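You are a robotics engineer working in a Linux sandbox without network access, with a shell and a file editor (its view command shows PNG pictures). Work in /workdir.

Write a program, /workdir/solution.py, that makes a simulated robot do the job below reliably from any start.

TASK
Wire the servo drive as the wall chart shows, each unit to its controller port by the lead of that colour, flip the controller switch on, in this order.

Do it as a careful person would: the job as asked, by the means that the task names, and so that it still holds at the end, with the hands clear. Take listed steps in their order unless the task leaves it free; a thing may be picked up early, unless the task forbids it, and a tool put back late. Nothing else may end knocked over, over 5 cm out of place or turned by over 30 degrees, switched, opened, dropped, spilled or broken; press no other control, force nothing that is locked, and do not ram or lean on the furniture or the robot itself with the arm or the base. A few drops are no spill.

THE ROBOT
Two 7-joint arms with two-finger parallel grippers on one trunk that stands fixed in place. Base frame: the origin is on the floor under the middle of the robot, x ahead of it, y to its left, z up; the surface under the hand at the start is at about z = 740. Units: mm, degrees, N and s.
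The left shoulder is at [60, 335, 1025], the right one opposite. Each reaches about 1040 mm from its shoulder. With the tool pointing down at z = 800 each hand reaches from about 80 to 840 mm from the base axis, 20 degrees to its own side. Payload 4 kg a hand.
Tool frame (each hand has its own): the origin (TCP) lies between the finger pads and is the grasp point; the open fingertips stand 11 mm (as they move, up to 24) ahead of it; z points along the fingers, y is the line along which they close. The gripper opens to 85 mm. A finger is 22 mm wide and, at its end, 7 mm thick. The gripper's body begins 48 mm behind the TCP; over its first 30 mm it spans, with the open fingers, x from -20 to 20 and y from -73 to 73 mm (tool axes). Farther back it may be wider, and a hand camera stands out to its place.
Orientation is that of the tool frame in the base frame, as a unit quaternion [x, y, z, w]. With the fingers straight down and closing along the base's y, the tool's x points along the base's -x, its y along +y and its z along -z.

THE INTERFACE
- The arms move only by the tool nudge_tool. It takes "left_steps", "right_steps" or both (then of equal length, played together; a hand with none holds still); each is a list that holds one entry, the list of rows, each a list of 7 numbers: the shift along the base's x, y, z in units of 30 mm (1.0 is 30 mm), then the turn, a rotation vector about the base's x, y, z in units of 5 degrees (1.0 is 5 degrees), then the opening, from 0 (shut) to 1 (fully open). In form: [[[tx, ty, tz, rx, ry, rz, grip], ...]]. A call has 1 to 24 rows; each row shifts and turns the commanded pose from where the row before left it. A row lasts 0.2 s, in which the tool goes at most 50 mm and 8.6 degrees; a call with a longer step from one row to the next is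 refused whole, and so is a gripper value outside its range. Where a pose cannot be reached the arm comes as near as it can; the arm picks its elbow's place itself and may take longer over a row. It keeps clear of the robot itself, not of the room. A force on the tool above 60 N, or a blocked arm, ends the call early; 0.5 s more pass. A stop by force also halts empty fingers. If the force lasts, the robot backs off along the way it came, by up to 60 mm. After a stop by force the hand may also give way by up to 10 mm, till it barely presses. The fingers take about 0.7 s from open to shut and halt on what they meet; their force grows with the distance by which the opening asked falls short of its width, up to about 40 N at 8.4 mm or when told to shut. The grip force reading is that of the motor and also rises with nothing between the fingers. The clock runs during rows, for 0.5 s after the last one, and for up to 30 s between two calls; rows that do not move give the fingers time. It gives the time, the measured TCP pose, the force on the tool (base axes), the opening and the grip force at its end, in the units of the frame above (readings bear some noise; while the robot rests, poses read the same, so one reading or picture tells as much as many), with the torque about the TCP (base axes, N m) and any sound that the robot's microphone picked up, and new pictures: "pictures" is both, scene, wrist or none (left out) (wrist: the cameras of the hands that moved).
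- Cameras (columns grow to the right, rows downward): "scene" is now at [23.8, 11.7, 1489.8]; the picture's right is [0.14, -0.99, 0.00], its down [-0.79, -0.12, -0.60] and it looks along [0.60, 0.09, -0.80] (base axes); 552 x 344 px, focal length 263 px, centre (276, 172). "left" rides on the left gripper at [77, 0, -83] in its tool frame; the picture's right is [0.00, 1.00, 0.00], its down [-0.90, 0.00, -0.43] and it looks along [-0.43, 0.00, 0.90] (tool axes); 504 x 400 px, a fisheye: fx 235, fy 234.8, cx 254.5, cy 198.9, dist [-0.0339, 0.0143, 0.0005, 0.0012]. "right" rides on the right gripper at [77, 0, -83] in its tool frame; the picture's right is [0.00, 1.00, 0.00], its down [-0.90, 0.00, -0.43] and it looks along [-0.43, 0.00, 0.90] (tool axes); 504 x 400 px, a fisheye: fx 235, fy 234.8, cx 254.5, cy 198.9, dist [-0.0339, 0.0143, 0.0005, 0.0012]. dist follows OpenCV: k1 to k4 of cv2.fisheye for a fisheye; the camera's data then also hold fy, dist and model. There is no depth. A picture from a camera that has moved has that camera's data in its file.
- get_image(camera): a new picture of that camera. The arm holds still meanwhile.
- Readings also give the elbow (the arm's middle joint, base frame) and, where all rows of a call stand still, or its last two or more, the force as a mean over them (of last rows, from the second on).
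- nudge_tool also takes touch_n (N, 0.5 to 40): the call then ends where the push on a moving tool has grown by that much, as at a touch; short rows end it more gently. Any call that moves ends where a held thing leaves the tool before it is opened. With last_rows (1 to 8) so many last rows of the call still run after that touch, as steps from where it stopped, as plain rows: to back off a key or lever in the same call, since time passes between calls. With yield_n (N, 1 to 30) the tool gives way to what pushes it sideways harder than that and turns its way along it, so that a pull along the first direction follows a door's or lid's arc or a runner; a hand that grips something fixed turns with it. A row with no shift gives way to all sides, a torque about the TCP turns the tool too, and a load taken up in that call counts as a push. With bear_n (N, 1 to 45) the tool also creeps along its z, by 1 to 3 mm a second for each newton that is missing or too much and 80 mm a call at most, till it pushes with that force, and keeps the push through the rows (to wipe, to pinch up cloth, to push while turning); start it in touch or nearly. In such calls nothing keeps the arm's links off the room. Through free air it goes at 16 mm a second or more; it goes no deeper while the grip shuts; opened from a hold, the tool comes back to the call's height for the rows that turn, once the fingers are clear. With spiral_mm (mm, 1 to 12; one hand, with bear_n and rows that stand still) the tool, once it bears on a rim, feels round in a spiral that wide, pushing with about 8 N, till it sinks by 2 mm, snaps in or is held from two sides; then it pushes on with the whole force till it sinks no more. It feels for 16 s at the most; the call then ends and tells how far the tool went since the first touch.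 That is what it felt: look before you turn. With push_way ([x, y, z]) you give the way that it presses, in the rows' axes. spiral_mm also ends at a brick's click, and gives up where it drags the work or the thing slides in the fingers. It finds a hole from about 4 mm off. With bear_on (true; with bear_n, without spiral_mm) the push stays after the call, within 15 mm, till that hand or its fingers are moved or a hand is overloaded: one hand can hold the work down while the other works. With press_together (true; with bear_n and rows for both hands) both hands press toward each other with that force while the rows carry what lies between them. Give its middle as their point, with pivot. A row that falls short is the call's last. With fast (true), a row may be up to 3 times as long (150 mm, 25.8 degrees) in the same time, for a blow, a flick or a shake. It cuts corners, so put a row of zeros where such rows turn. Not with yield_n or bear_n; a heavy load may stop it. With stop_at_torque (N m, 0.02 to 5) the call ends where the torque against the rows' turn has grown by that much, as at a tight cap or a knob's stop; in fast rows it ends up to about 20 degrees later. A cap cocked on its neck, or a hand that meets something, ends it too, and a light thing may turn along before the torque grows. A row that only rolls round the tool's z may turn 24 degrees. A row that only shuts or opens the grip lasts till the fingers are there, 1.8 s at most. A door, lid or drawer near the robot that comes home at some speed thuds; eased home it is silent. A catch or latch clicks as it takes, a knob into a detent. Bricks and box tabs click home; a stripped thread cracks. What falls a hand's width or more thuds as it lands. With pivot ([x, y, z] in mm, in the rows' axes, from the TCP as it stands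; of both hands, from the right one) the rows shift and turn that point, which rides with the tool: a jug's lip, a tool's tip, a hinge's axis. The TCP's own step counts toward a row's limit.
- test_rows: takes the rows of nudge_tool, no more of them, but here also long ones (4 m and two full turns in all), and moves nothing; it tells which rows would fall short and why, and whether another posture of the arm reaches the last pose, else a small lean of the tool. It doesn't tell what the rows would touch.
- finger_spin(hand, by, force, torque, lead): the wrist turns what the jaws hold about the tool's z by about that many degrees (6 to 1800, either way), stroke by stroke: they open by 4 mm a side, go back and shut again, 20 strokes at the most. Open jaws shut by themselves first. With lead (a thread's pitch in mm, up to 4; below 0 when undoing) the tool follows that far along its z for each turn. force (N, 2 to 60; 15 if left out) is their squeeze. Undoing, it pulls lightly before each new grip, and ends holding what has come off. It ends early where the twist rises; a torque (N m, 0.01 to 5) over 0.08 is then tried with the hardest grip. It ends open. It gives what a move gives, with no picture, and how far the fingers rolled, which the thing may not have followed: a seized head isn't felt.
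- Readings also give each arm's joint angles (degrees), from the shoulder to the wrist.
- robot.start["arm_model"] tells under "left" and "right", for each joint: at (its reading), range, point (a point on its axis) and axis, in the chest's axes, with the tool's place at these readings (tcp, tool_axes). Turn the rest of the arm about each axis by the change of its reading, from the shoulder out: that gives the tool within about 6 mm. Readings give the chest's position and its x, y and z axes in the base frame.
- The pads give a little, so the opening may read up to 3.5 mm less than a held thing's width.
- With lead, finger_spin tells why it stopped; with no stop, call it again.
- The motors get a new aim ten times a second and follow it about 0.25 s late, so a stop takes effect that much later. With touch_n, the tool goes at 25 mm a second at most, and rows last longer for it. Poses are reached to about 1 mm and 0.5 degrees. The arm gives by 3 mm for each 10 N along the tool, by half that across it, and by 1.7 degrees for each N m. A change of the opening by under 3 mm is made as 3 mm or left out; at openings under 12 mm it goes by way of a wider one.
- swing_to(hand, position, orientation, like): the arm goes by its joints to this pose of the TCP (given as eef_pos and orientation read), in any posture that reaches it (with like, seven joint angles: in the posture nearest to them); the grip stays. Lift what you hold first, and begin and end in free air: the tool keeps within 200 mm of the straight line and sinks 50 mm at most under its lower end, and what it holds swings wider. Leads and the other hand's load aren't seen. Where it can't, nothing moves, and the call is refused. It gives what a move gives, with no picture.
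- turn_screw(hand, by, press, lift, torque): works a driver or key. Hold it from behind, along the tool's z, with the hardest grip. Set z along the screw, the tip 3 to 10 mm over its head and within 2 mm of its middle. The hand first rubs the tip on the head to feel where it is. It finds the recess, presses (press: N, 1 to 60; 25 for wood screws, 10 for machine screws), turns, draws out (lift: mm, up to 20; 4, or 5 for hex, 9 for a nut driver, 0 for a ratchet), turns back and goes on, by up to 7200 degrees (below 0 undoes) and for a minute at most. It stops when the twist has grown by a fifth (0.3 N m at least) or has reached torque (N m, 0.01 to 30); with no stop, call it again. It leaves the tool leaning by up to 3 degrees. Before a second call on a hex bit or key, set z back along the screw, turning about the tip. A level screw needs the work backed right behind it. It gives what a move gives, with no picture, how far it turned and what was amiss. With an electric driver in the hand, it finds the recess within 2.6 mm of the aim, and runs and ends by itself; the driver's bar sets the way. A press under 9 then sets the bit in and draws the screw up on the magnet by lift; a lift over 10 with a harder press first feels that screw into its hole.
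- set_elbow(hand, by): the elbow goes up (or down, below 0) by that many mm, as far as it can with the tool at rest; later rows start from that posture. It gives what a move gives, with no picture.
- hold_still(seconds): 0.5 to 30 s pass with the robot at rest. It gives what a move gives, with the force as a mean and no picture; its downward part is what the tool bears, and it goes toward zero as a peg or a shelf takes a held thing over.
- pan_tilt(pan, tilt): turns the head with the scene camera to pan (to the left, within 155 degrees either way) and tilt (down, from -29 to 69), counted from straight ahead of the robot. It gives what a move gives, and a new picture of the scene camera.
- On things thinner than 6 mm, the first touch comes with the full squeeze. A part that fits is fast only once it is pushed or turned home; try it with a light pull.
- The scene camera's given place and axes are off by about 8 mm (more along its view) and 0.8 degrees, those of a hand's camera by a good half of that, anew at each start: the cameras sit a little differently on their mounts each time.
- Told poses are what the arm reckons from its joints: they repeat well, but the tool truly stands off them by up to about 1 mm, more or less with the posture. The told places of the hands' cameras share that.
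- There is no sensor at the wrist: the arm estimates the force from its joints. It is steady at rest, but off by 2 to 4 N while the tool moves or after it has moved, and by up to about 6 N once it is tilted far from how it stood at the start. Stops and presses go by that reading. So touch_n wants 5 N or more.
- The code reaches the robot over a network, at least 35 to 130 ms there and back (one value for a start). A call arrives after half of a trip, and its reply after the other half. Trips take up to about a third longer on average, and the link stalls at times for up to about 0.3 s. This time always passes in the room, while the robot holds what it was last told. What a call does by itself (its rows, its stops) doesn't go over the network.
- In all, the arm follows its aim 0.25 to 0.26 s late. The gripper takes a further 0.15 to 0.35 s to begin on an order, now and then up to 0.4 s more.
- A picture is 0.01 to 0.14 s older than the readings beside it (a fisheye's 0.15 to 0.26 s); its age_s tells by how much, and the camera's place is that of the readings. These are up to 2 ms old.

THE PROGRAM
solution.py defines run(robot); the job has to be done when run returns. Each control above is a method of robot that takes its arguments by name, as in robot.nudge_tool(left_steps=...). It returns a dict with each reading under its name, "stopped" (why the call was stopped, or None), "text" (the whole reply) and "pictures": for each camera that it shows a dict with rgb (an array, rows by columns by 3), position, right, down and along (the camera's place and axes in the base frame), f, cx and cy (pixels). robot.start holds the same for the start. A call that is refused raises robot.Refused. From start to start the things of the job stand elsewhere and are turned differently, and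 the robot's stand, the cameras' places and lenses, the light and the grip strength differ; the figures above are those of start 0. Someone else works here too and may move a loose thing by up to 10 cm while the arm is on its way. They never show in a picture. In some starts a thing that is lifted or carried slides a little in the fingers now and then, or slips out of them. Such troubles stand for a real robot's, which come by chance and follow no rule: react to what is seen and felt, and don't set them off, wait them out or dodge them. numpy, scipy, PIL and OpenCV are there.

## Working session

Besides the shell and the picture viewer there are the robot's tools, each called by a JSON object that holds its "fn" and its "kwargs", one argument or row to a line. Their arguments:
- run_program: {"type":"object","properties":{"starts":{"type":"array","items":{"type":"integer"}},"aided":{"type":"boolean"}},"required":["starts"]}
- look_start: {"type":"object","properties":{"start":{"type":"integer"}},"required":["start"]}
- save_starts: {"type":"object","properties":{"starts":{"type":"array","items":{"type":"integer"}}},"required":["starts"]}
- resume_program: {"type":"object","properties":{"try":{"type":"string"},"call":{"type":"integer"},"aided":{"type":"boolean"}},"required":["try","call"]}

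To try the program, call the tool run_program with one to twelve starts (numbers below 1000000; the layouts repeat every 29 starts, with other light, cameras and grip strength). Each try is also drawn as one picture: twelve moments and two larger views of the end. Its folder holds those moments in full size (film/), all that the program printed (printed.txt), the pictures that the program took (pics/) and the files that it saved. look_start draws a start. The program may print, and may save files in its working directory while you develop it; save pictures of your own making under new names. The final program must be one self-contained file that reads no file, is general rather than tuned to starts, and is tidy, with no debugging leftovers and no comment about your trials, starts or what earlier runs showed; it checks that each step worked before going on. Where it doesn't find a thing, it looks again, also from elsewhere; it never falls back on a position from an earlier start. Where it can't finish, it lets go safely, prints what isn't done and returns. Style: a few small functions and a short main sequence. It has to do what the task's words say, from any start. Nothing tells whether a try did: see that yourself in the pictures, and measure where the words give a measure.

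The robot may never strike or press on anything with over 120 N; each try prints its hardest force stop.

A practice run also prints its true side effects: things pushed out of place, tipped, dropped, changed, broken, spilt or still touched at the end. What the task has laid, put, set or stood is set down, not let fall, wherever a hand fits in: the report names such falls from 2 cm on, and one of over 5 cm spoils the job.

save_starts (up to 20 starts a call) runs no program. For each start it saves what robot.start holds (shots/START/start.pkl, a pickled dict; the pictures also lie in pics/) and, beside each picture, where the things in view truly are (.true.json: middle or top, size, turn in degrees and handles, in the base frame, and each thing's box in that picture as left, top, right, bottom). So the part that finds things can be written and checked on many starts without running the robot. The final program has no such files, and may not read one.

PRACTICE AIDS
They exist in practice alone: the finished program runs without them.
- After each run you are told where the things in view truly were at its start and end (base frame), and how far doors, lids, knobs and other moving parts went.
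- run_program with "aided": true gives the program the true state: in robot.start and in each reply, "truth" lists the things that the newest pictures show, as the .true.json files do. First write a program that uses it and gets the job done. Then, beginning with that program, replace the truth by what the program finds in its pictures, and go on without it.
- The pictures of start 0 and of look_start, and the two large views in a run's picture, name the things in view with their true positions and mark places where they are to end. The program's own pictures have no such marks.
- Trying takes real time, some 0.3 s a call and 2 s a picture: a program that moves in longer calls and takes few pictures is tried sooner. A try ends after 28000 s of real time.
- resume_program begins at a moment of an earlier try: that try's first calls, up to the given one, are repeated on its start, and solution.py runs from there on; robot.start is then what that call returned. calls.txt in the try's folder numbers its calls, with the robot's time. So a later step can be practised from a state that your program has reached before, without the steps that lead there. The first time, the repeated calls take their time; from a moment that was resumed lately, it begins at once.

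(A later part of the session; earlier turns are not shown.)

View /workdir/tmp/a.png

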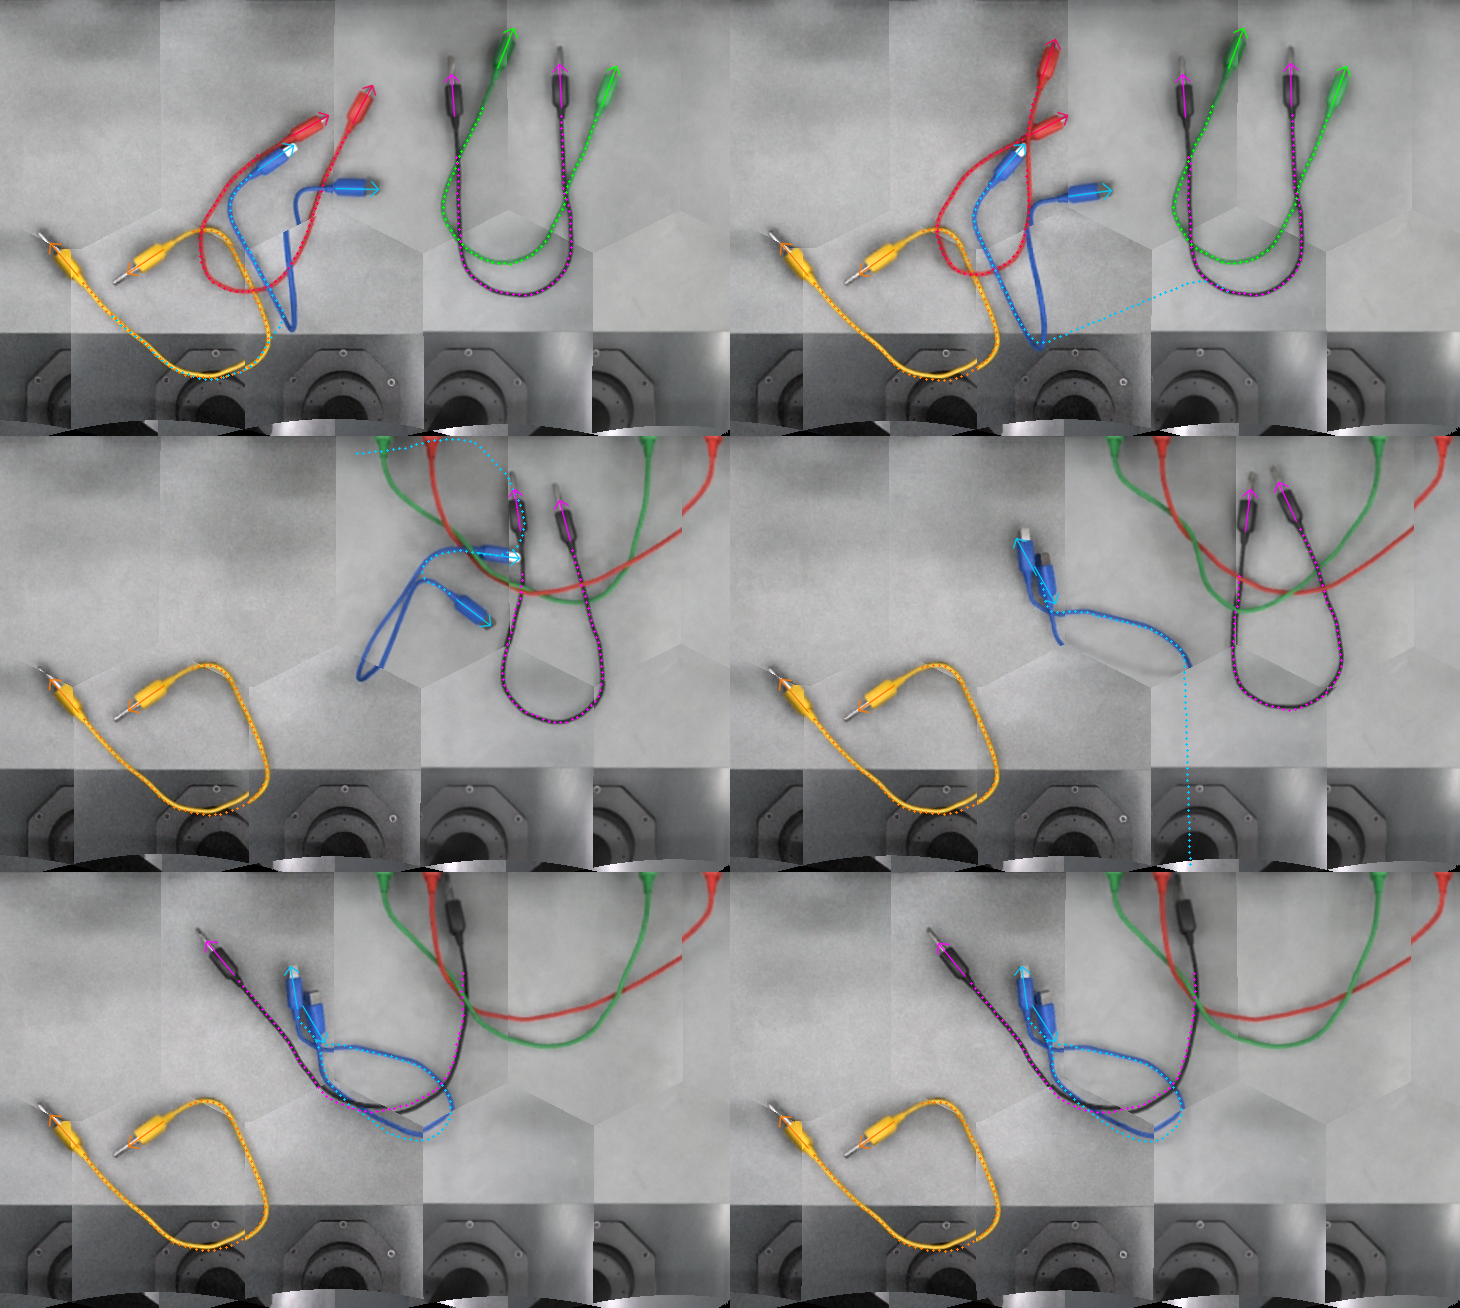

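```bash
cd /workdir && ls && wc -l src/* && cat build.sh && cat src/p1_view.py src/p2_sockets.py
```

```text
__pycache__
build.sh
dev
pics
runs
shots
solution.py
src
src_v1
start0
tmp
   59 src/dbg.py
  109 src/p1_view.py
   83 src/p2_sockets.py
  124 src/p3_leads.py
  186 src/p4_hand.py
  183 src/p5_work.py
   91 src/p6_main.py
  835 total
#!/bin/sh
cat src/p1_view.py src/p2_sockets.py src/p3_leads.py src/p4_hand.py src/p5_work.py src/p6_main.py > solution.py
[ "$1" = final ] || cat src/dbg.py $1 >> solution.py
python3 -m py_compile solution.py && wc -l solution.py
"""Wires each unit of the servo drive to its controller port and turns the controller on.

Millimetres and degrees in the base frame. The sockets stand in one row that faces the robot, and
the ring round each has the colour that the wall chart gives to its lead.
"""
from collections import namedtuple

import cv2
import numpy as np
from scipy import ndimage, sparse
from scipy.optimize import least_squares
from scipy.spatial import cKDTree
from scipy.spatial.transform import Rotation

TABLE = 740.0
SOCKET_HEIGHT = 46.0
RING_RADIUS = 14.0
BENCH_DEPTH = 335.0
PIN = {'green': 10.0, 'red': 10.0, 'blue': 13.0, 'black': 30.0, 'yellow': 30.0}
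WIDTH = {'green': 15.0, 'red': 15.0, 'blue': 15.0, 'black': 16.0, 'yellow': 16.0}
COLOURS = list(PIN)
X, Y, Z = np.eye(3)


class Trouble(Exception):
    """A step did not work."""


def turn(axes, *angles):
    """Rotation about the named base axes, in the order given."""
    matrix = np.eye(3)
    for axis, angle in zip(axes, angles):
        matrix = Rotation.from_euler(axis, angle, degrees=True).as_matrix() @ matrix
    return matrix


def heading(yaws):
    """Level unit vectors at some angles from x."""
    angles = np.radians(yaws)
    return np.stack([np.cos(angles), np.sin(angles), 0 * angles], -1)


def grid(xs, ys, zs):
    return np.stack(np.meshgrid(xs, ys, zs, indexing='ij'), -1).squeeze()


def ramp(value, low, high):
    return np.clip((value - low) / (high - low), 0, 1)


def peaks(score, least, spacing):
    """Indices of the local maxima of an array, the highest first."""
    top = np.argwhere((score > least) & (score == ndimage.maximum_filter(score, spacing)))
    return sorted(map(tuple, top), key=lambda at: -score[at])


# ---------------------------------------------------------------- pictures

class View:
    """A picture of a hand's camera. `mount` is that camera's shift and turn from its told place."""

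    FIRST_FINGER_ROW = 224

    def __init__(self, picture, mount):
        self.data, self.mount = picture, mount
        self.rgb = picture['rgb'].astype(np.float32)
        self.origin = np.array(picture['position'], float)
        self.axes = Rotation.from_matrix(np.transpose([picture[k] for k in ('right', 'down', 'along')])).as_matrix()
        rows, columns = np.indices(self.rgb.shape[:2])
        self.usable = (rows < self.FIRST_FINGER_ROW) & (np.hypot(columns - picture['cx'], rows - picture['cy']) < 245)
        self.shares = self.colour_shares()

    def pixels(self, points, mount=None):
        mount, data = self.mount if mount is None else mount, self.data
        local = ((points - self.origin) @ self.axes - mount[:3]) @ Rotation.from_rotvec(np.radians(mount[3:])).as_matrix()
        radius = np.hypot(local[..., 0], local[..., 1]) + 1e-9
        angle = np.arctan2(radius, local[..., 2])
        scale = angle * np.polyval([*data['dist'][::-1], 1], angle ** 2) / radius
        return local[..., :2] * scale[..., None] * [data['f'], data['fy']] + [data['cx'], data['cy']]

    def shows(self, points):
        return bool(np.isfinite(self.sample(self.rgb[..., 0], points)).all())

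    def sample(self, image, points):
        """The image's values where the points appear; NaN where they are out of sight."""
        at = self.pixels(points).reshape(-1, points.shape[-2], 2).astype(np.float32)
        image = np.where(self.usable.reshape(self.usable.shape + (1,) * (image.ndim - 2)), image, np.nan)
        planes = [cv2.remap(np.ascontiguousarray(plane, np.float32), at, None, cv2.INTER_LINEAR, borderValue=np.nan)
                  for plane in np.moveaxis(np.atleast_3d(image), -1, 0)]
        return np.stack(planes, -1).reshape(points.shape[:-1] + image.shape[2:])

    def colour_shares(self):
        """For each pixel, how far it has the colour of each lead, from 0 to 1."""
        rgb = cv2.GaussianBlur(self.rgb, (0, 0), 0.5)
        plain = rgb[self.usable]
        plain = plain[plain.sum(1) > np.percentile(plain.sum(1), 50)]
        white = np.median(plain, 0)
        red, green, blue = np.moveaxis(rgb / white, -1, 0)
        light = np.maximum(np.maximum(red, green), blue)
        tints = {'green': (green - np.maximum(red, blue)) / 0.43,
                 'red': (red - green - 1.5 * abs(green - blue)) / 0.6,
                 'blue': (blue - np.maximum(red, green)) / 0.42,
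                 'yellow': (green - blue - 0.5 * abs(red - 1.25 * green)) / 0.55}
        shares = {name: ramp(tint / np.maximum(light, 0.3), 0.2, 0.8) for name, tint in tints.items()}
        round_about = cv2.morphologyEx(np.minimum((rgb / white).min(2), 1.1), cv2.MORPH_CLOSE, np.ones((45, 45)))
        dark = ramp(light / np.maximum(round_about, 0.1), 0.76, 0.54) * ramp(round_about, 0.5, 0.65)
        shares['black'] = dark * (1 - ramp(sum(shares.values()), 0, 0.5))
        return np.dstack([shares[name] for name in COLOURS]).astype(np.float32)


# ---------------------------------------------------------------- sockets

def rings_seen(view, face, step):
    """Centres and scores of the socket rings that a view shows on the upright plane x = face."""
    span = np.arange(-18, 18.1, step)
    radius = np.hypot(*np.meshgrid(span, span))
    pattern = np.select([radius < 2.5, radius < 9, radius < RING_RADIUS], [0, 0.45, 0], 1).astype(np.float32)
    counted = ((radius < 2.5) | ((radius > 6.5) & (radius < 17.5))).astype(np.float32)
    plane = grid(face, view.origin[1] + np.arange(-420, 420, step), TABLE + SOCKET_HEIGHT + np.arange(-26, 26.1, step))
    image = view.sample(view.rgb.min(2), plane)
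    score = cv2.matchTemplate(np.nan_to_num(image), pattern, cv2.TM_CCOEFF_NORMED, mask=counted)
    half = len(span) // 2
    hidden = ndimage.maximum_filter(np.isnan(image), len(span))[half:-half, half:-half]
    score[hidden | ~(score < 1)] = 0
    return [(plane[i + half, j + half], score[i, j]) for i, j in peaks(score, 0.7, len(span) // 2)]


def find_face(views):
    """The x of the plane on which the views show the rings best."""
    def fit(face):
        return sum((score - 0.7) * ramp(abs(centre[2] - TABLE - SOCKET_HEIGHT), 9, 0)
                   for view in views for centre, score in rings_seen(view, face, 2))
    return max(np.arange(500.0, 780, 6), key=fit)


def ring_sighting(view, centre):
    """Fits a circle to a ring's rim. Gives its colour, centre and pixel, or None if it is not round."""
    angles = np.linspace(0, 2 * np.pi, 48, endpoint=False)
    spokes = np.stack([0 * angles, np.cos(angles), np.sin(angles)], -1)
    radii = np.arange(11, 17.6, 0.1)
    for _ in range(3):
        at = view.pixels(centre + spokes[:, None] * radii[:, None])
        profile = ndimage.map_coordinates(view.rgb.min(2), [at[..., 1], at[..., 0]])
        rim = radii[ndimage.gaussian_filter1d(profile, 4, order=1, mode='nearest').argmax(1)]
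        fit = least_squares(lambda q: spokes[:, 1:] @ q[:2] + q[2] - rim, [0, 0, RING_RADIUS], loss='cauchy', f_scale=0.3)
        centre = centre + [0, *fit.x[:2]]
    shares = view.sample(view.shares, centre + spokes * 11.5).mean(0)
    shares[COLOURS.index('black')] = 0.2
    if np.std(fit.fun) < 0.6 and np.isfinite(shares).all():
        return COLOURS[shares.argmax()], centre, view.pixels(centre)


def sightings(views, face):
    found = [(view, ring_sighting(view, centre)) for view in views for centre, _ in rings_seen(view, face, 1)]
    return [(view, *ring) for view, ring in found if ring]


def pair_sockets(seen):
    """Per colour the two places with the most sightings, the right one first: an array 5 x 2 x 3."""
    sockets = []
    for name in COLOURS:
        centres, pair = np.array([centre for _, colour, centre, _ in seen if colour == name]), []
        while len(centres) and len(pair) < 2:
            together = abs(centres[:, 1] - centres[:, 1:2]) < 25
            group = together[together.sum(1).argmax()]
            pair.append(np.median(centres[group], 0))
            centres = centres[~group]
        if len(pair) < 2:
            return None
        sockets.append(sorted(pair, key=lambda centre: centre[1]))
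    return np.array(sockets)


def adjust(seen, sockets, mount):
    """Bundle adjustment: the sockets and the camera's mount that explain one hand's sightings best."""
    matched = []
    for view, colour, centre, pixel in seen:
        off = abs(sockets[COLOURS.index(colour), :, 1] - centre[1])
        if off.min() < 20:
            matched.append((view, COLOURS.index(colour), off.argmin(), pixel))

    def row(q):
        return np.stack(np.broadcast_arrays(q[6], q[8:].reshape(-1, 2), q[7]), -1)

    def misfit(q):
        places = row(q)
        return np.concatenate([(view.pixels(places[i, j], q[:6]) - pixel) / 0.3 for view, i, j, pixel in matched]
                              + [q[:3] / 3, q[3:6] / 0.4, (places - sockets).ravel() / 30])
    start = np.r_[mount, sockets[..., 0].mean(), sockets[..., 2].mean(), sockets[..., 1].ravel()]
    best = least_squares(misfit, start, loss='soft_l1').x
    return row(best), best[:6]
```

```bash
cd /workdir && cat src/p3_leads.py
```

```text
# ---------------------------------------------------------------- leads

class Plug(namedtuple('Plug', 'colour centre yaw pitch')):
    """The middle of a plug's body and the way its pin points; pitch is upward."""

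    @property
    def axes(self):
        return turn('yz', -self.pitch, self.yaw)


def agreed(views, points):
    """Per colour, how surely there is a lead at the points: all near views have to show it there."""
    shares = np.array([view.sample(view.shares, points) for view in views])
    distance = np.array([np.linalg.norm(points - view.origin, axis=-1) for view in views])
    distance[np.isnan(shares[..., 0])] = np.inf
    second = np.sort(distance, 0)[1]
    shares[distance > 1.25 * second] = 1
    return np.where(np.isfinite(second)[..., None], np.fmin.reduce(shares, 0), 0)


class Scan:
    """What some views show of the leads over a part of the bench."""

    STEP = 2.0

    def __init__(self, views, low, high):
        self.views, self.found = views, {}
        self.heights = TABLE + np.r_[-18, -10, -4, 2:52:4]
        self.points = grid(*(np.arange(a, b, self.STEP) for a, b in zip(low[:2], high[:2])), self.heights)
        self.shares = np.stack([agreed(views, self.points[:, :, k]) for k in range(len(self.heights))], 2)
        self.plan = self.shares.max(2)

    def lookup(self, image, points):
        """The values of a map of the scan under some points."""
        cells = (points[..., :2] - self.points[0, 0, 0, :2]) / self.STEP
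        return ndimage.map_coordinates(image, np.moveaxis(cells, -1, 0), order=1)

    def room(self, colour, points):
        """How far points are, seen from above, from the leads of other colours."""
        others = np.delete(self.plan, COLOURS.index(colour), 2).max(2) > 0.5
        return self.lookup(self.STEP * ndimage.distance_transform_edt(~others), points)

    def follow(self, plug):
        """The way of a plug's cord: the smooth line from its sleeve that keeps best to its colour."""
        own = self.shares[..., COLOURS.index(plug.colour)]
        merit = ndimage.gaussian_filter(np.maximum(own.max(2), 0.4 * self.plan.max(2)), 0.7)
        bends = np.arange(-27, 28, 9.0)
        ways, yaws, scores = (plug.centre - 24 * plug.axes[:, 0])[None, None], np.array([plug.yaw + 180]), np.zeros(1)
        for _ in range(64):
            yaws = (yaws[:, None] + bends).ravel()
            ends = np.repeat(ways[:, -1], len(bends), 0) + 6 * heading(yaws)
            scores = (scores[:, None] - (bends / 40) ** 2).ravel() + self.lookup(merit, ends)
            order = np.argsort(-scores)
            kept = order[np.sort(np.unique(np.round(np.c_[ends / 2.5, yaws / 9])[order], axis=0, return_index=True)[1])[:500]]
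            ways, yaws, scores = np.concatenate([ways[kept // len(bends)], ends[kept, None]], 1), yaws[kept], scores[kept]
        weights = np.array([self.lookup(level, ways[0]) for level in np.moveaxis(own, 2, 0)]) ** 4 + 1e-9
        return np.c_[ways[0, :, :2], ndimage.median_filter(self.heights @ weights / weights.sum(0), 5, mode='nearest')]

    def guesses(self, colour):
        """Rough plugs: places where a lead is thick and goes on to one side only."""
        own = self.shares[:, :, 3:, COLOURS.index(colour)]
        thick, yaws = ndimage.gaussian_filter(own, (2, 2, 1)), np.arange(0, 360, 10)
        for i, j, k in peaks(thick, 0.5, (9, 9, 40))[:6]:
            lump = self.points[i, j, k + 3]
            rays = self.lookup(own.max(2), lump + heading(yaws)[:, None] * np.arange(2, 42, 2)[:, None])
            score = rays.sum(1) + np.roll(rays[:, :7].sum(1) - 0.3 * rays[:, 11:].sum(1), len(yaws) // 2)
            yield Plug(colour, lump, yaws[score.argmax()] - 180, 0)

    def plugs(self, colour):
        """The plugs of a colour, loose or not, the clearest first."""
        if colour not in self.found:
            fits = [fit_plug(near, guess) for guess in self.guesses(colour) if len(near := self.near_views(guess.centre)) > 1]
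            plugs = self.found[colour] = []
            for plug, match in sorted(fits, key=lambda fit: -fit[1]):
                if match > 0.55 and all(np.linalg.norm(plug.centre - other.centre) > 14 for other in plugs):
                    plugs.append(plug)
        return self.found[colour]

    def near_views(self, point):
        around = point + 20 * heading(np.arange(0, 360, 90))
        showing = [view for view in self.views if view.shows(around)]
        return sorted(showing, key=lambda view: np.linalg.norm(view.origin - point))[:3]


def plug_parts(colour):
    """Corner points of a plug's body and of the sleeve behind it."""
    half, round_ = WIDTH[colour] / 2, np.linspace(0, 2 * np.pi, 8, endpoint=False)
    outline = [(a * u, b * v) for a, b in ((half, half - 3), (half - 3, half)) for u in (-1, 1) for v in (-1, 1)]
    body = [(x, y * k, z * k) for x, k in ((-15, 0.6), (-11.5, 1), (15, 1)) for y, z in outline]
    sleeve = [(x, r * np.cos(a), r * np.sin(a)) for x, r in ((-27, 3), (-14, 4.2)) for a in round_]
    return np.array(body), np.array(sleeve)


def inside(corners, pixels):
    """How far pixels lie inside the convex hull of some corners, from 0 to 1 across its edge."""
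    hull = corners[cv2.convexHull(corners.astype(np.float32), returnPoints=False)[:, 0]]
    normals = (np.roll(hull, -1, 0) - hull) @ [[0, 1], [-1, 0]]
    normals /= np.linalg.norm(normals, axis=1, keepdims=True)
    return ramp((pixels @ normals.T - (hull * normals).sum(1)).min(1), -1.2, 1.2)


def fit_plug(views, guess):
    """Fits a plug's outline to some views. Gives the plug and how well it matches."""
    parts, patches = plug_parts(guess.colour), []
    for view in views:
        middle, *rim = view.pixels(guess.centre + 26 * np.array([0 * X, X, Y, -X, -Y]))
        offsets = np.moveaxis(np.indices(view.usable.shape)[::-1], 0, -1) - middle
        rows, columns = np.nonzero(view.usable & (np.linalg.norm(offsets, axis=-1) < np.linalg.norm(rim - middle, axis=1).max()))
        shares = view.shares[rows, columns]
        own = shares[:, COLOURS.index(guess.colour)]
        patches.append((np.c_[columns, rows], own, 1 - np.clip(shares.sum(1) - own, 0, 0.9)))
    own, weight = (np.concatenate([patch[k] for patch in patches]) for k in (1, 2))

    def cover(q):
        axes = turn('yz', -q[4], q[3])
        return np.concatenate([np.maximum(*(inside(view.pixels(q[:3] + part @ axes.T), patch[0]) for part in parts))
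                               for view, patch in zip(views, patches)])
    best = least_squares(lambda q: np.r_[(cover(q) - own) * weight, q[4] / 8], [*guess.centre, guess.yaw, guess.pitch],
                         x_scale=[1, 1, 1, 4, 4], max_nfev=25, xtol=1e-4, ftol=1e-4).x
    covered = cover(best)
    match = np.average(own, weights=covered * weight + 1e-9) - np.average(own, weights=1.001 - covered)
    return Plug(guess.colour, best[:3], (best[3] + 180) % 360 - 180, best[4]), match
```

```bash
cd /workdir && cat src/p4_hand.py src/p5_work.py src/p6_main.py
```

```text
# ---------------------------------------------------------------- arms

def tool(yaw=0, lean=15):
    """The tool's axes: fingers down, their tips ahead by `lean`, the camera behind them."""
    return turn('yz', -lean, yaw) @ np.diag([-1.0, 1, -1])


class Hand:
    """One arm. A pose is a pair of a place and the tool's axes."""

    def __init__(self, robot, name):
        self.robot, self.name, self.side = robot, name, 1 if name == 'left' else -1
        self.reply, self.opening, self.heard = robot.start, 85.0, ''
        self.mount, self.sockets = np.zeros(6), None
        self.home = (np.array([420.0, self.side * 420, TABLE + 280]), tool())

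    place = property(lambda self: np.array(self.reply[self.name + '_eef_pos']))
    axes = property(lambda self: Rotation.from_quat(self.reply[self.name + '_orientation']).as_matrix())
    force = property(lambda self: np.array(self.reply[self.name + '_wrist_force']))
    gap = property(lambda self: self.reply[self.name + '_finger_gap'])

    def row(self, shift=(0, 0, 0), rotation=(0, 0, 0)):
        return np.r_[np.divide(shift, 30), np.divide(rotation, 5), self.opening / 85].tolist()

    def rows(self, poses, step, swing):
        rows, (place, axes) = [], (self.place, self.axes)
        for next_place, next_axes in poses:
            shift, rotation = next_place - place, Rotation.from_matrix(next_axes @ axes.T).as_rotvec(degrees=True)
            count = int(max(np.linalg.norm(shift) / step, np.linalg.norm(rotation) / swing)) + 1
            rows += [self.row(shift / count, rotation / count)] * count
            place, axes = next_place, next_axes
        return rows

    def play(self, rows, **options):
        """Runs rows; tells whether they ran to their end."""
        for first in range(0, len(rows), 24):
            self.reply = self.robot.nudge_tool(**{self.name + '_steps': [rows[first:first + 24]]}, **options)
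            self.heard += ''.join(line for line in self.reply['text'].splitlines() if line.startswith('heard'))
            if self.reply['stopped']:
                return False
        return True

    def move(self, *poses, step=45, rest=2, **options):
        """Goes through poses; tells whether the hand got to the last one."""
        ran = self.play(self.rows(poses, step, 8) + [self.row()] * rest, **options)
        return ran and np.linalg.norm(self.place - poses[-1][0]) < 8

    def shift(self, by, step=25, rest=2, **options):
        return self.move((self.place + by, self.axes), step=step, rest=rest, **options)

    def grip(self, opening):
        if opening != self.opening:
            self.opening = opening
            self.play([self.row()] * 3)

    def reaches(self, *poses):
        rows = self.rows(poses, np.inf, np.inf)
        return 'every row' in self.robot.test_rows(**{self.name + '_steps': [rows]})['text']

    def look(self):
        return View(self.robot.get_image(camera=self.name)['pictures'][self.name], self.mount)

    def look_from(self, poses):
        """Pictures from those of the poses that the arm gets to."""
        return [self.look() for pose in poses if self.reaches(pose) and self.move(pose)]

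    def rise(self):
        """Lifts the hand clear of leads and units."""
        if self.place[2] < TABLE + 105:
            self.shift(Z * (TABLE + 115 - self.place[2]), rest=0)

    def park(self):
        if np.linalg.norm(self.place - self.home[0]) > 30:
            self.rise()
            self.move(self.home, rest=0)

    def unfold(self):
        """Takes the posture with the wrist bent backward, in which the hand can turn both ways."""
        for lean in (50, 35, 65):
            self.move((np.array([500.0, self.side * 330, TABLE + 280]), tool(0, lean)))
            try:
                self.reply = self.robot.swing_to(hand=self.name, position=self.home[0].tolist(),
                                                 orientation=Rotation.from_matrix(self.home[1]).as_quat().tolist(),
                                                 like=[-40, 25, -40, 105, -150, -45, -20])
                return
            except self.robot.Refused:
                continue


class Bench:
    """The two hands, and what they have seen of the bench."""

    def __init__(self, robot):
        self.hands = [Hand(robot, 'left'), Hand(robot, 'right')]
        self.sockets = None
        self.filled = {colour: [False, False] for colour in COLOURS}
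        self.last_seen = {}

    face = property(lambda self: self.sockets[0, 0, 0])

    def use(self, hand):
        for other in self.hands:
            if other is not hand:
                other.park()
        hand.rise()
        return hand

    def nearest(self, y):
        """The hands, first the one on the side of y."""
        return self.hands if y > 0 else self.hands[::-1]

    def find_sockets(self):
        """Finds the row of sockets, then lets each hand measure it and its own camera."""
        far = {hand: [] for hand in self.hands}
        for x in (440, 390, 490):
            for hand in self.hands:
                far[hand] += self.use(hand).look_from([(np.array([x, hand.side * y, TABLE + 260]), tool(0, 25)) for y in (300, 100)])
            views = sum(far.values(), [])
            self.sockets = pair_sockets(sightings(views, find_face(views)))
            if self.sockets is not None:
                break
        else:
            raise Trouble('the ten sockets were not found')
        rough = self.sockets
        for hand in self.hands[::-1]:
            row = sorted(rough.reshape(-1, 3), key=lambda socket: -hand.side * socket[1])
            turns = [((row[0] + row[1]) / 2, turn('xz', roll, yaw)) for roll, yaw in ((0, 35), (30, 0), (0, -35), (-30, 0))]
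            turns += [(row[3], turn('xz', roll * hand.side, yaw * hand.side)) for roll, yaw in ((0, 20), (-30, 0), (15, -35))]
            poses = [(socket + about @ [-80, 0, 65], about @ tool()) for socket, about in turns]
            views = far[hand] + self.use(hand).look_from(poses)
            hand.sockets = rough
            for _ in range(2):
                hand.sockets, hand.mount[:] = adjust(sightings(views, hand.sockets[0, 0, 0]), hand.sockets, hand.mount)
        left, right = (hand.sockets for hand in self.hands)
        self.sockets = np.where(left[..., 1:2] > 0, left, right)

    def survey(self, y_from=-np.inf, y_to=np.inf):
        """Scans the bench between two values of y from above."""
        right_end, left_end = self.sockets[..., 1].min() - 75, self.sockets[..., 1].max() + 145
        y_from, y_to = max(y_from, right_end), min(y_to, left_end)
        ys = np.linspace(y_from + 30, y_to - 30, max(int((y_to - y_from) / 80), 5))
        places = [np.array([self.face - (243 if k % 2 else 73), y, TABLE + 177]) for k, y in enumerate(ys)]
        views = []
        for hand in sorted(self.hands, key=lambda hand: abs(hand.place[1])):
            own = sorted((place for place in places if self.nearest(place[1])[0] is hand), key=lambda place: abs(place[1]))
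            if own:
                self.use(hand).grip(30)
                views += hand.look_from([(place, tool(0, 0)) for place in own])
        return Scan(views, (self.face - 440, y_from), (self.face - 2, y_to))

    def inspect(self, hand, point):
        """Scans the surroundings of a point from near by."""
        self.use(hand).grip(30)
        poses = [(point + [0, 65 * hand.side, 105], tool()), (point + [0, -65 * hand.side, 105], tool()), (point + [45, 0, 110], tool(0, 0))]
        poses = [(np.array([min(x, self.face - 45), y, max(z, TABLE + 110)]), axes) for (x, y, z), axes in poses]
        views = hand.look_from(poses)
        if len(views) < 3:
            views += hand.look_from([(place + [-25, 110 * hand.side, 20], axes) for place, axes in poses[1:]])
        if len(views) < 2:
            raise Trouble('no near view could be had')
        return Scan(views, point - 90, np.minimum(point + 90, [self.face - 2, np.inf, np.inf]))

    def in_socket(self, plug):
        off = self.sockets[COLOURS.index(plug.colour)] - plug.centre
        return bool(((off[:, 0] < 26) & (np.hypot(off[:, 1], off[:, 2]) < 14)).any())

    def lead_in(self, scan, colour):
        """The loose plugs of a lead and the way of its cord from the first of them, or None."""
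        anchors = self.sockets[COLOURS.index(colour)][self.filled[colour]] - 45 * X
        plugs = [plug for plug in scan.plugs(colour) if not self.in_socket(plug)][:2 - len(anchors)]
        if len(plugs) + len(anchors) < 2:
            return None
        plugs.sort(key=lambda plug: plug.centre[1])
        way = scan.trace(colour, plugs[0].centre, anchors if len(anchors) else plugs[1].centre)
        self.last_seen[colour] = way[:, 1].min(), way[:, 1].max()
        return Lead(colour, plugs, way, scan)

    def find_lead(self, colour):
        """Looks for a lead where it last was, then all over the bench."""
        low, high = self.last_seen.get(colour, (-np.inf, np.inf))
        lead = self.lead_in(self.survey(low - 110, high + 110), colour) or self.lead_in(self.survey(), colour)
        if lead is None:
            raise Trouble(f'the {colour} lead was not found')
        return lead


# ---------------------------------------------------------------- handling

Lead = namedtuple('Lead', 'colour plugs way scan')
GRASP = np.array([-7.0, 0, 20])


class Blocked(Trouble):
    """A plug cannot be taken as it lies."""


def clear_of_units(bench, pose):
    """Whether the gripper and its camera stay in front of the units, or above them."""
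    corners = np.vstack([grid([-11, 11], [-23, 23], 24).reshape(-1, 3), grid([-22, 22], [-60, 60], -48).reshape(-1, 3),
                         grid([-62, 98], [-15, 15], -82).reshape(-1, 3)]) @ pose[1].T + pose[0]
    return bool(((corners[:, 0] < bench.face - 4) | (corners[:, 2] > TABLE + 125)).all())


def obstacles(scan, colour, pose, opening, own_radius):
    """How much of the room that the fingers pass on their way down is taken by leads."""
    reach = opening / 2 + 8
    body = grid(np.arange(-12, 12.1, 3), np.linspace(-reach, reach, 19), [23, 20]).reshape(-1, 3)
    points = (body @ pose[1].T + pose[0])[None] + Z * np.arange(0, 60, 3.0)[:, None, None]
    shares = agreed(scan.views, points)
    shares[:, abs(body[:, 1]) < own_radius, COLOURS.index(colour)] = 0
    return int((shares.max(2) > 0.6).any(0).sum())


def descend_and_grip(hand, pose, opening):
    """Comes down on a pose from above and shuts the fingers."""
    place, axes = pose
    hand.grip(opening)
    if not (hand.move((place + 90 * Z, axes), (place + 45 * Z, axes)) and hand.move(pose, step=5, touch_n=9)):
        if np.linalg.norm(hand.place - place) > 2.5:
            raise Blocked('the fingers met something on their way down')
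    hand.grip(0)


def set_down(hand, pose):
    """Lowers what the hand holds to a pose, or till it rests on something, and lets go."""
    hand.move((pose[0] + 35 * Z, pose[1]), step=20, rest=0)
    hand.move(pose, step=5, touch_n=8)
    hand.grip(26)
    hand.rise()


def free_place(bench, scan, colour, near):
    """A place close to `near` where a plug can lie flat with room for the fingers."""
    places = grid(np.arange(-60, 61, 10.0), np.arange(-60, 61, 10.0), 0).reshape(-1, 3) + [*near[:2], TABLE + WIDTH[colour] / 2]
    places[:, 0] = places[:, 0].clip(bench.face - 270, bench.face - 70 - PIN[colour])
    room = scan.room(colour, places[:, None] + X * np.arange(-30, 20 + PIN[colour], 10)[:, None]).min(1)
    return places[(np.minimum(room, 35) - 0.1 * np.linalg.norm(places - near, axis=1)).argmax()]


def plug_grasp(bench, scan, plug):
    """The pose and opening with which the fingers meet nothing but the plug, and the TCP's offset from it."""
    if abs(plug.pitch) < 3.5 and plug.centre[2] < TABLE + 11:
        plug = plug._replace(centre=np.r_[plug.centre[:2], TABLE + WIDTH[plug.colour] / 2], pitch=0)
    choices = []
    for offset, opening in [(GRASP + [along, 0, up], opening) for up in (0, 3.5) for along in (0, -4) for opening in (30, 23)]:
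        pose = (plug.centre + plug.axes @ offset, plug.axes @ tool())
        if clear_of_units(bench, pose):
            choices.append((max(obstacles(scan, plug.colour, pose, opening, 13), 3), pose, opening, offset))
    if not choices or min(choice[0] for choice in choices) > 14:
        raise Blocked(f'the {plug.colour} plug has no room round it')
    return min(choices, key=lambda choice: choice[0])[1:]


def feel_for_hole(hand, seated, pin):
    """Touches the socket at one spot after another. Yields each time that the pin has gone in."""
    spots = grid(0, np.arange(-2, 3) * 2.5, np.arange(-3, 4) * 2.5).reshape(-1, 3)
    for spot in sorted(spots, key=lambda spot: np.hypot(1.4 * spot[1], spot[2]))[:17]:
        front = (seated + spot - (pin + 6) * X, tool())
        hand.move(front, step=10)
        hand.move(front, rest=1)
        hand.shift((pin + 12) * X, step=2, touch_n=10)
        if hand.place[0] - (seated[0] - pin) > 2.5:
            yield
        hand.shift(X * (front[0][0] - 4 - hand.place[0]), step=8, rest=1)


def push_home(hand):
    """Pushes straight on until the plug snaps in, then takes the push off. Tells whether it snapped."""
    for _ in range(14):
        if 'snap' in hand.heard or hand.force[0] < -46:
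            break
        hand.shift(4 * X, step=2)
    for _ in range(3):
        if hand.force[0] < -5:
            hand.shift(0.5 * hand.force[0] * X, step=6)
    return 'snap' in hand.heard


def plug_in(bench, seen, end):
    """Takes a plug from the bench and seats it in one of its two sockets."""
    colour, pin = seen.colour, PIN[seen.colour]

    def route(hand, pose, offset):
        seated = hand.sockets[COLOURS.index(colour), end] - 15 * X + offset
        return [(pose[0] + 90 * Z, pose[1]), pose, (pose[0] + 70 * Z, pose[1]),
                (seated + [-pin - 20, 0, 45], tool()), (seated - (pin + 8) * X, tool()), (seated, tool())]
    rough = (seen.centre + seen.axes @ GRASP, seen.axes @ tool())
    hands = bench.nearest(seen.centre[1] + bench.sockets[COLOURS.index(colour), end, 1])
    hand = next((hand for hand in hands if bench.use(hand).reaches(*route(hand, rough, GRASP))), None)
    if hand is None:
        raise Blocked(f'no hand reaches both the {colour} plug and its socket')
    scan = bench.inspect(hand, seen.centre)
    plug = next((plug for plug in scan.plugs(colour) if np.linalg.norm(plug.centre - seen.centre) < 25), None)
    if plug is None:
        raise Trouble(f'the {colour} plug is no longer where it was')
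    pose, opening, offset = plug_grasp(bench, scan, plug)
    *_, lifted, over, front, seated = route(hand, pose, offset)
    descend_and_grip(hand, pose, opening)
    if abs(hand.gap - WIDTH[colour]) > 2:
        hand.grip(opening)
        raise Blocked(f'the fingers did not close on the {colour} plug alone')
    hand.heard = ''
    if hand.move(lifted, over, front, step=10, touch_n=14):
        for _ in feel_for_hole(hand, seated[0], pin):
            if push_home(hand):
                hand.grip(26)
                hand.shift([-6, 0, 60])
                bench.filled[colour][end] = True
                return
    if hand.gap > 5:
        hand.shift([-15, 0, 25])
        set_down(hand, (free_place(bench, scan, colour, plug.centre) + offset, tool()))
    raise Trouble(f'the {colour} plug did not go in')


def run_along(way):
    return np.r_[0, np.cumsum(np.linalg.norm(np.diff(way[:, :2], axis=0), axis=1))]


def cord_grasp(bench, lead, index):
    """Looks closely at the cord near a point of its way. Gives a hand, its pose, its opening and the point's run."""
    run = run_along(lead.way)
    hand = bench.nearest(lead.way[index, 1])[0]
    scan = bench.inspect(hand, lead.way[index])
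    ends = np.searchsorted(run, run[index] + np.array([-55, 55])).clip(0, len(run) - 1)
    way = scan.trace(lead.colour, *lead.way[ends])
    choices = []
    for k in range(8, len(way) - 8, 3):
        along = way[k + 5] - way[k - 5]
        place = np.r_[way[k, :2], max(way[k, 2] - 7, TABLE + 0.5 if way[k, 0] > bench.face - BENCH_DEPTH - 25 else 0) + 24]
        yaw = (np.degrees(np.arctan2(along[1], along[0])) + 90) % 180 - 90
        pose = (place, tool(yaw, 0))
        if clear_of_units(bench, pose) and agreed(scan.views, way[None, k - 5:k + 5])[..., COLOURS.index(lead.colour)].mean() > 0.3:
            choices += [(obstacles(scan, lead.colour, pose, opening, 8) + 0.1 * abs(k - len(way) / 2), pose, opening) for opening in (20, 13)]
    if not choices or min(choice[0] for choice in choices) > 12:
        raise Trouble(f'the {lead.colour} cord has no room round it')
    return hand, *min(choices, key=lambda choice: choice[0])[1:]


def relay(bench, lead, target):
    """Lifts a lead by its cord and lays it down with its loose plugs at `target`, pointing at the sockets."""
    run = run_along(lead.way)
    wanted = run[-1] / 2 if len(lead.plugs) == 2 else 90
    merit = np.minimum(lead.scan.room(lead.colour, lead.way), 18) - 0.08 * abs(run - wanted) - 99 * (np.minimum(run, run[-1] - run) < 50)
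    index = merit.argmax()
    _, (place, axes), opening = cord_grasp(bench, lead, index)
    origin = np.mean([plug.centre for plug in lead.plugs], 0)
    ahead = origin - lead.way[np.searchsorted(run, wanted).clip(0, len(run) - 1)]
    swing = turn('z', -np.degrees(np.arctan2(ahead[1], ahead[0])))
    height = (max(run[index], run[-1] - run[index]) if len(lead.plugs) == 2 else run[index]) + PIN[lead.colour] + 50
    inward = (origin - place) * [0.6, 0.6, 0]
    arc = [place + inward * (1 - np.cos(a)) + Z * height * np.sin(a) for a in np.radians([15, 40, 65, 90])]
    for hand, axes in [(hand, turn('z', half) @ axes) for hand in bench.nearest(place[1] + target[1]) for half in (0, 180)]:
        start = [(place + 90 * Z, turn('z', 0) @ axes), (place, axes)]
        up = [(point, axes) for point in arc]
        down = [(target + swing @ (point - origin), swing @ axes) for point in [*arc[::-1], place]]
        down[-1][0][2] = TABLE + 30
        if bench.use(hand).reaches(*start, *up, *down):
            break
    else:
        raise Trouble(f'no hand can carry the {lead.colour} lead')
    descend_and_grip(hand, (place, axes), opening)
    hand.move(*up, step=20, rest=0)
    hand.move(down[0], step=20, rest=8)
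    hand.move(*down[1:-1], step=15, rest=0)
    set_down(hand, down[-1])
    bench.last_seen[lead.colour] = target[1] - 70, target[1] + 70


# ---------------------------------------------------------------- the job

def waiting_limit(bench, colour):
    """The y to the left of which a lead has to wait, so that no lead wired before it comes to lie over it."""
    return bench.sockets[:COLOURS.index(colour), :, 1].max(initial=-np.inf) + 25


def waiting_place(bench, lead, others):
    """Where to lay a lead: left of its limit, its plugs clear of others, and off the leads wired before it."""
    left_end = bench.sockets[..., 1].max() + 65
    right_end = max(waiting_limit(bench, lead.colour) + 70, bench.sockets[..., 1].min() + 40)
    places = grid(bench.face - np.arange(70, 150, 10.0) - PIN[lead.colour], np.arange(right_end, left_end, 10), TABLE + 8).reshape(-1, 3)
    plugs = places[:, None] + grid([-15, 15], [-55, 55], 0).reshape(-1, 3)
    cost = 0.06 * abs(places[:, 1] - bench.sockets[COLOURS.index(lead.colour), :, 1].mean())
    cost -= 0.4 * np.minimum(lead.scan.room(lead.colour, plugs).min(1), 30)
    for other in others:
        for plug in other.plugs:
            cost -= np.minimum(np.linalg.norm(plugs - plug.centre, axis=2).min(1), 50)
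        if COLOURS.index(other.colour) < COLOURS.index(lead.colour) and not must_move(bench, other, []):
            cost += 25 * ramp(other.way[:, 1].max() - (places[:, 1] - 70), -15, 5)
    return places[cost.argmin()]


def must_move(bench, lead, later):
    """Whether a lead would be covered by one wired before it, or may be caught under one wired after it."""
    covered = (lead.way[:, 0] > bench.face - 220) & (lead.way[:, 1] < waiting_limit(bench, lead.colour))
    return covered.any() or any(cKDTree(other.way[:, :2]).query(lead.way[:, :2])[0].min() < 5 for other in later)


def sort_leads(bench):
    """Lays the leads out so that each lies on top, and uncovered, when its turn comes."""
    leads = None
    for k in range(len(COLOURS) - 1, 0, -1):
        later = COLOURS[k + 1:]
        for _ in range(3):
            if leads is None:
                scan = bench.survey()
                leads = {colour: lead for colour in COLOURS if (lead := bench.lead_in(scan, colour))}
            lead = leads.pop(COLOURS[k], None)
            others = list(leads.values())
            if lead is not None and not must_move(bench, lead, [other for other in others if other.colour in later]):
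                leads[lead.colour] = lead
                break
            leads = None
            try:
                if lead is not None:
                    relay(bench, lead, waiting_place(bench, lead, others))
                    later = []
            except Trouble as trouble:
                print(trouble)


def next_plug(bench, lead):
    """Which loose plug goes into which socket now, so that the lead neither crosses itself nor is dragged far."""
    if len(lead.plugs) == 1:
        return lead.plugs[0], bench.filled[lead.colour].index(False)
    sockets = bench.sockets[COLOURS.index(lead.colour)]
    right, left = (plug.centre for plug in lead.plugs)
    costs = [np.linalg.norm(sockets[0] - left) + 500 * (sockets[0, 1] > left[1] - 45),
             np.linalg.norm(sockets[1] - right) + 500 * (sockets[1, 1] < right[1] + 45)]
    end = int(np.argmin(costs))
    return lead.plugs[end], end


def wire(bench, colour):
    for _ in range(8):
        if all(bench.filled[colour]):
            return
        try:
            lead = bench.find_lead(colour)
            try:
                plug_in(bench, *next_plug(bench, lead))
            except Blocked as trouble:
                print(trouble)
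                relay(bench, lead, waiting_place(bench, lead, []) if len(lead.plugs) == 2
                      else free_place(bench, lead.scan, colour, lead.plugs[0].centre))
        except Trouble as trouble:
            print(trouble)


def run(robot):
    bench = Bench(robot)
    for hand in bench.hands:
        hand.unfold()
    bench.find_sockets()
    sort_leads(bench)
    for colour in COLOURS:
        wire(bench, colour)
    for hand in bench.hands:
        hand.park()
```

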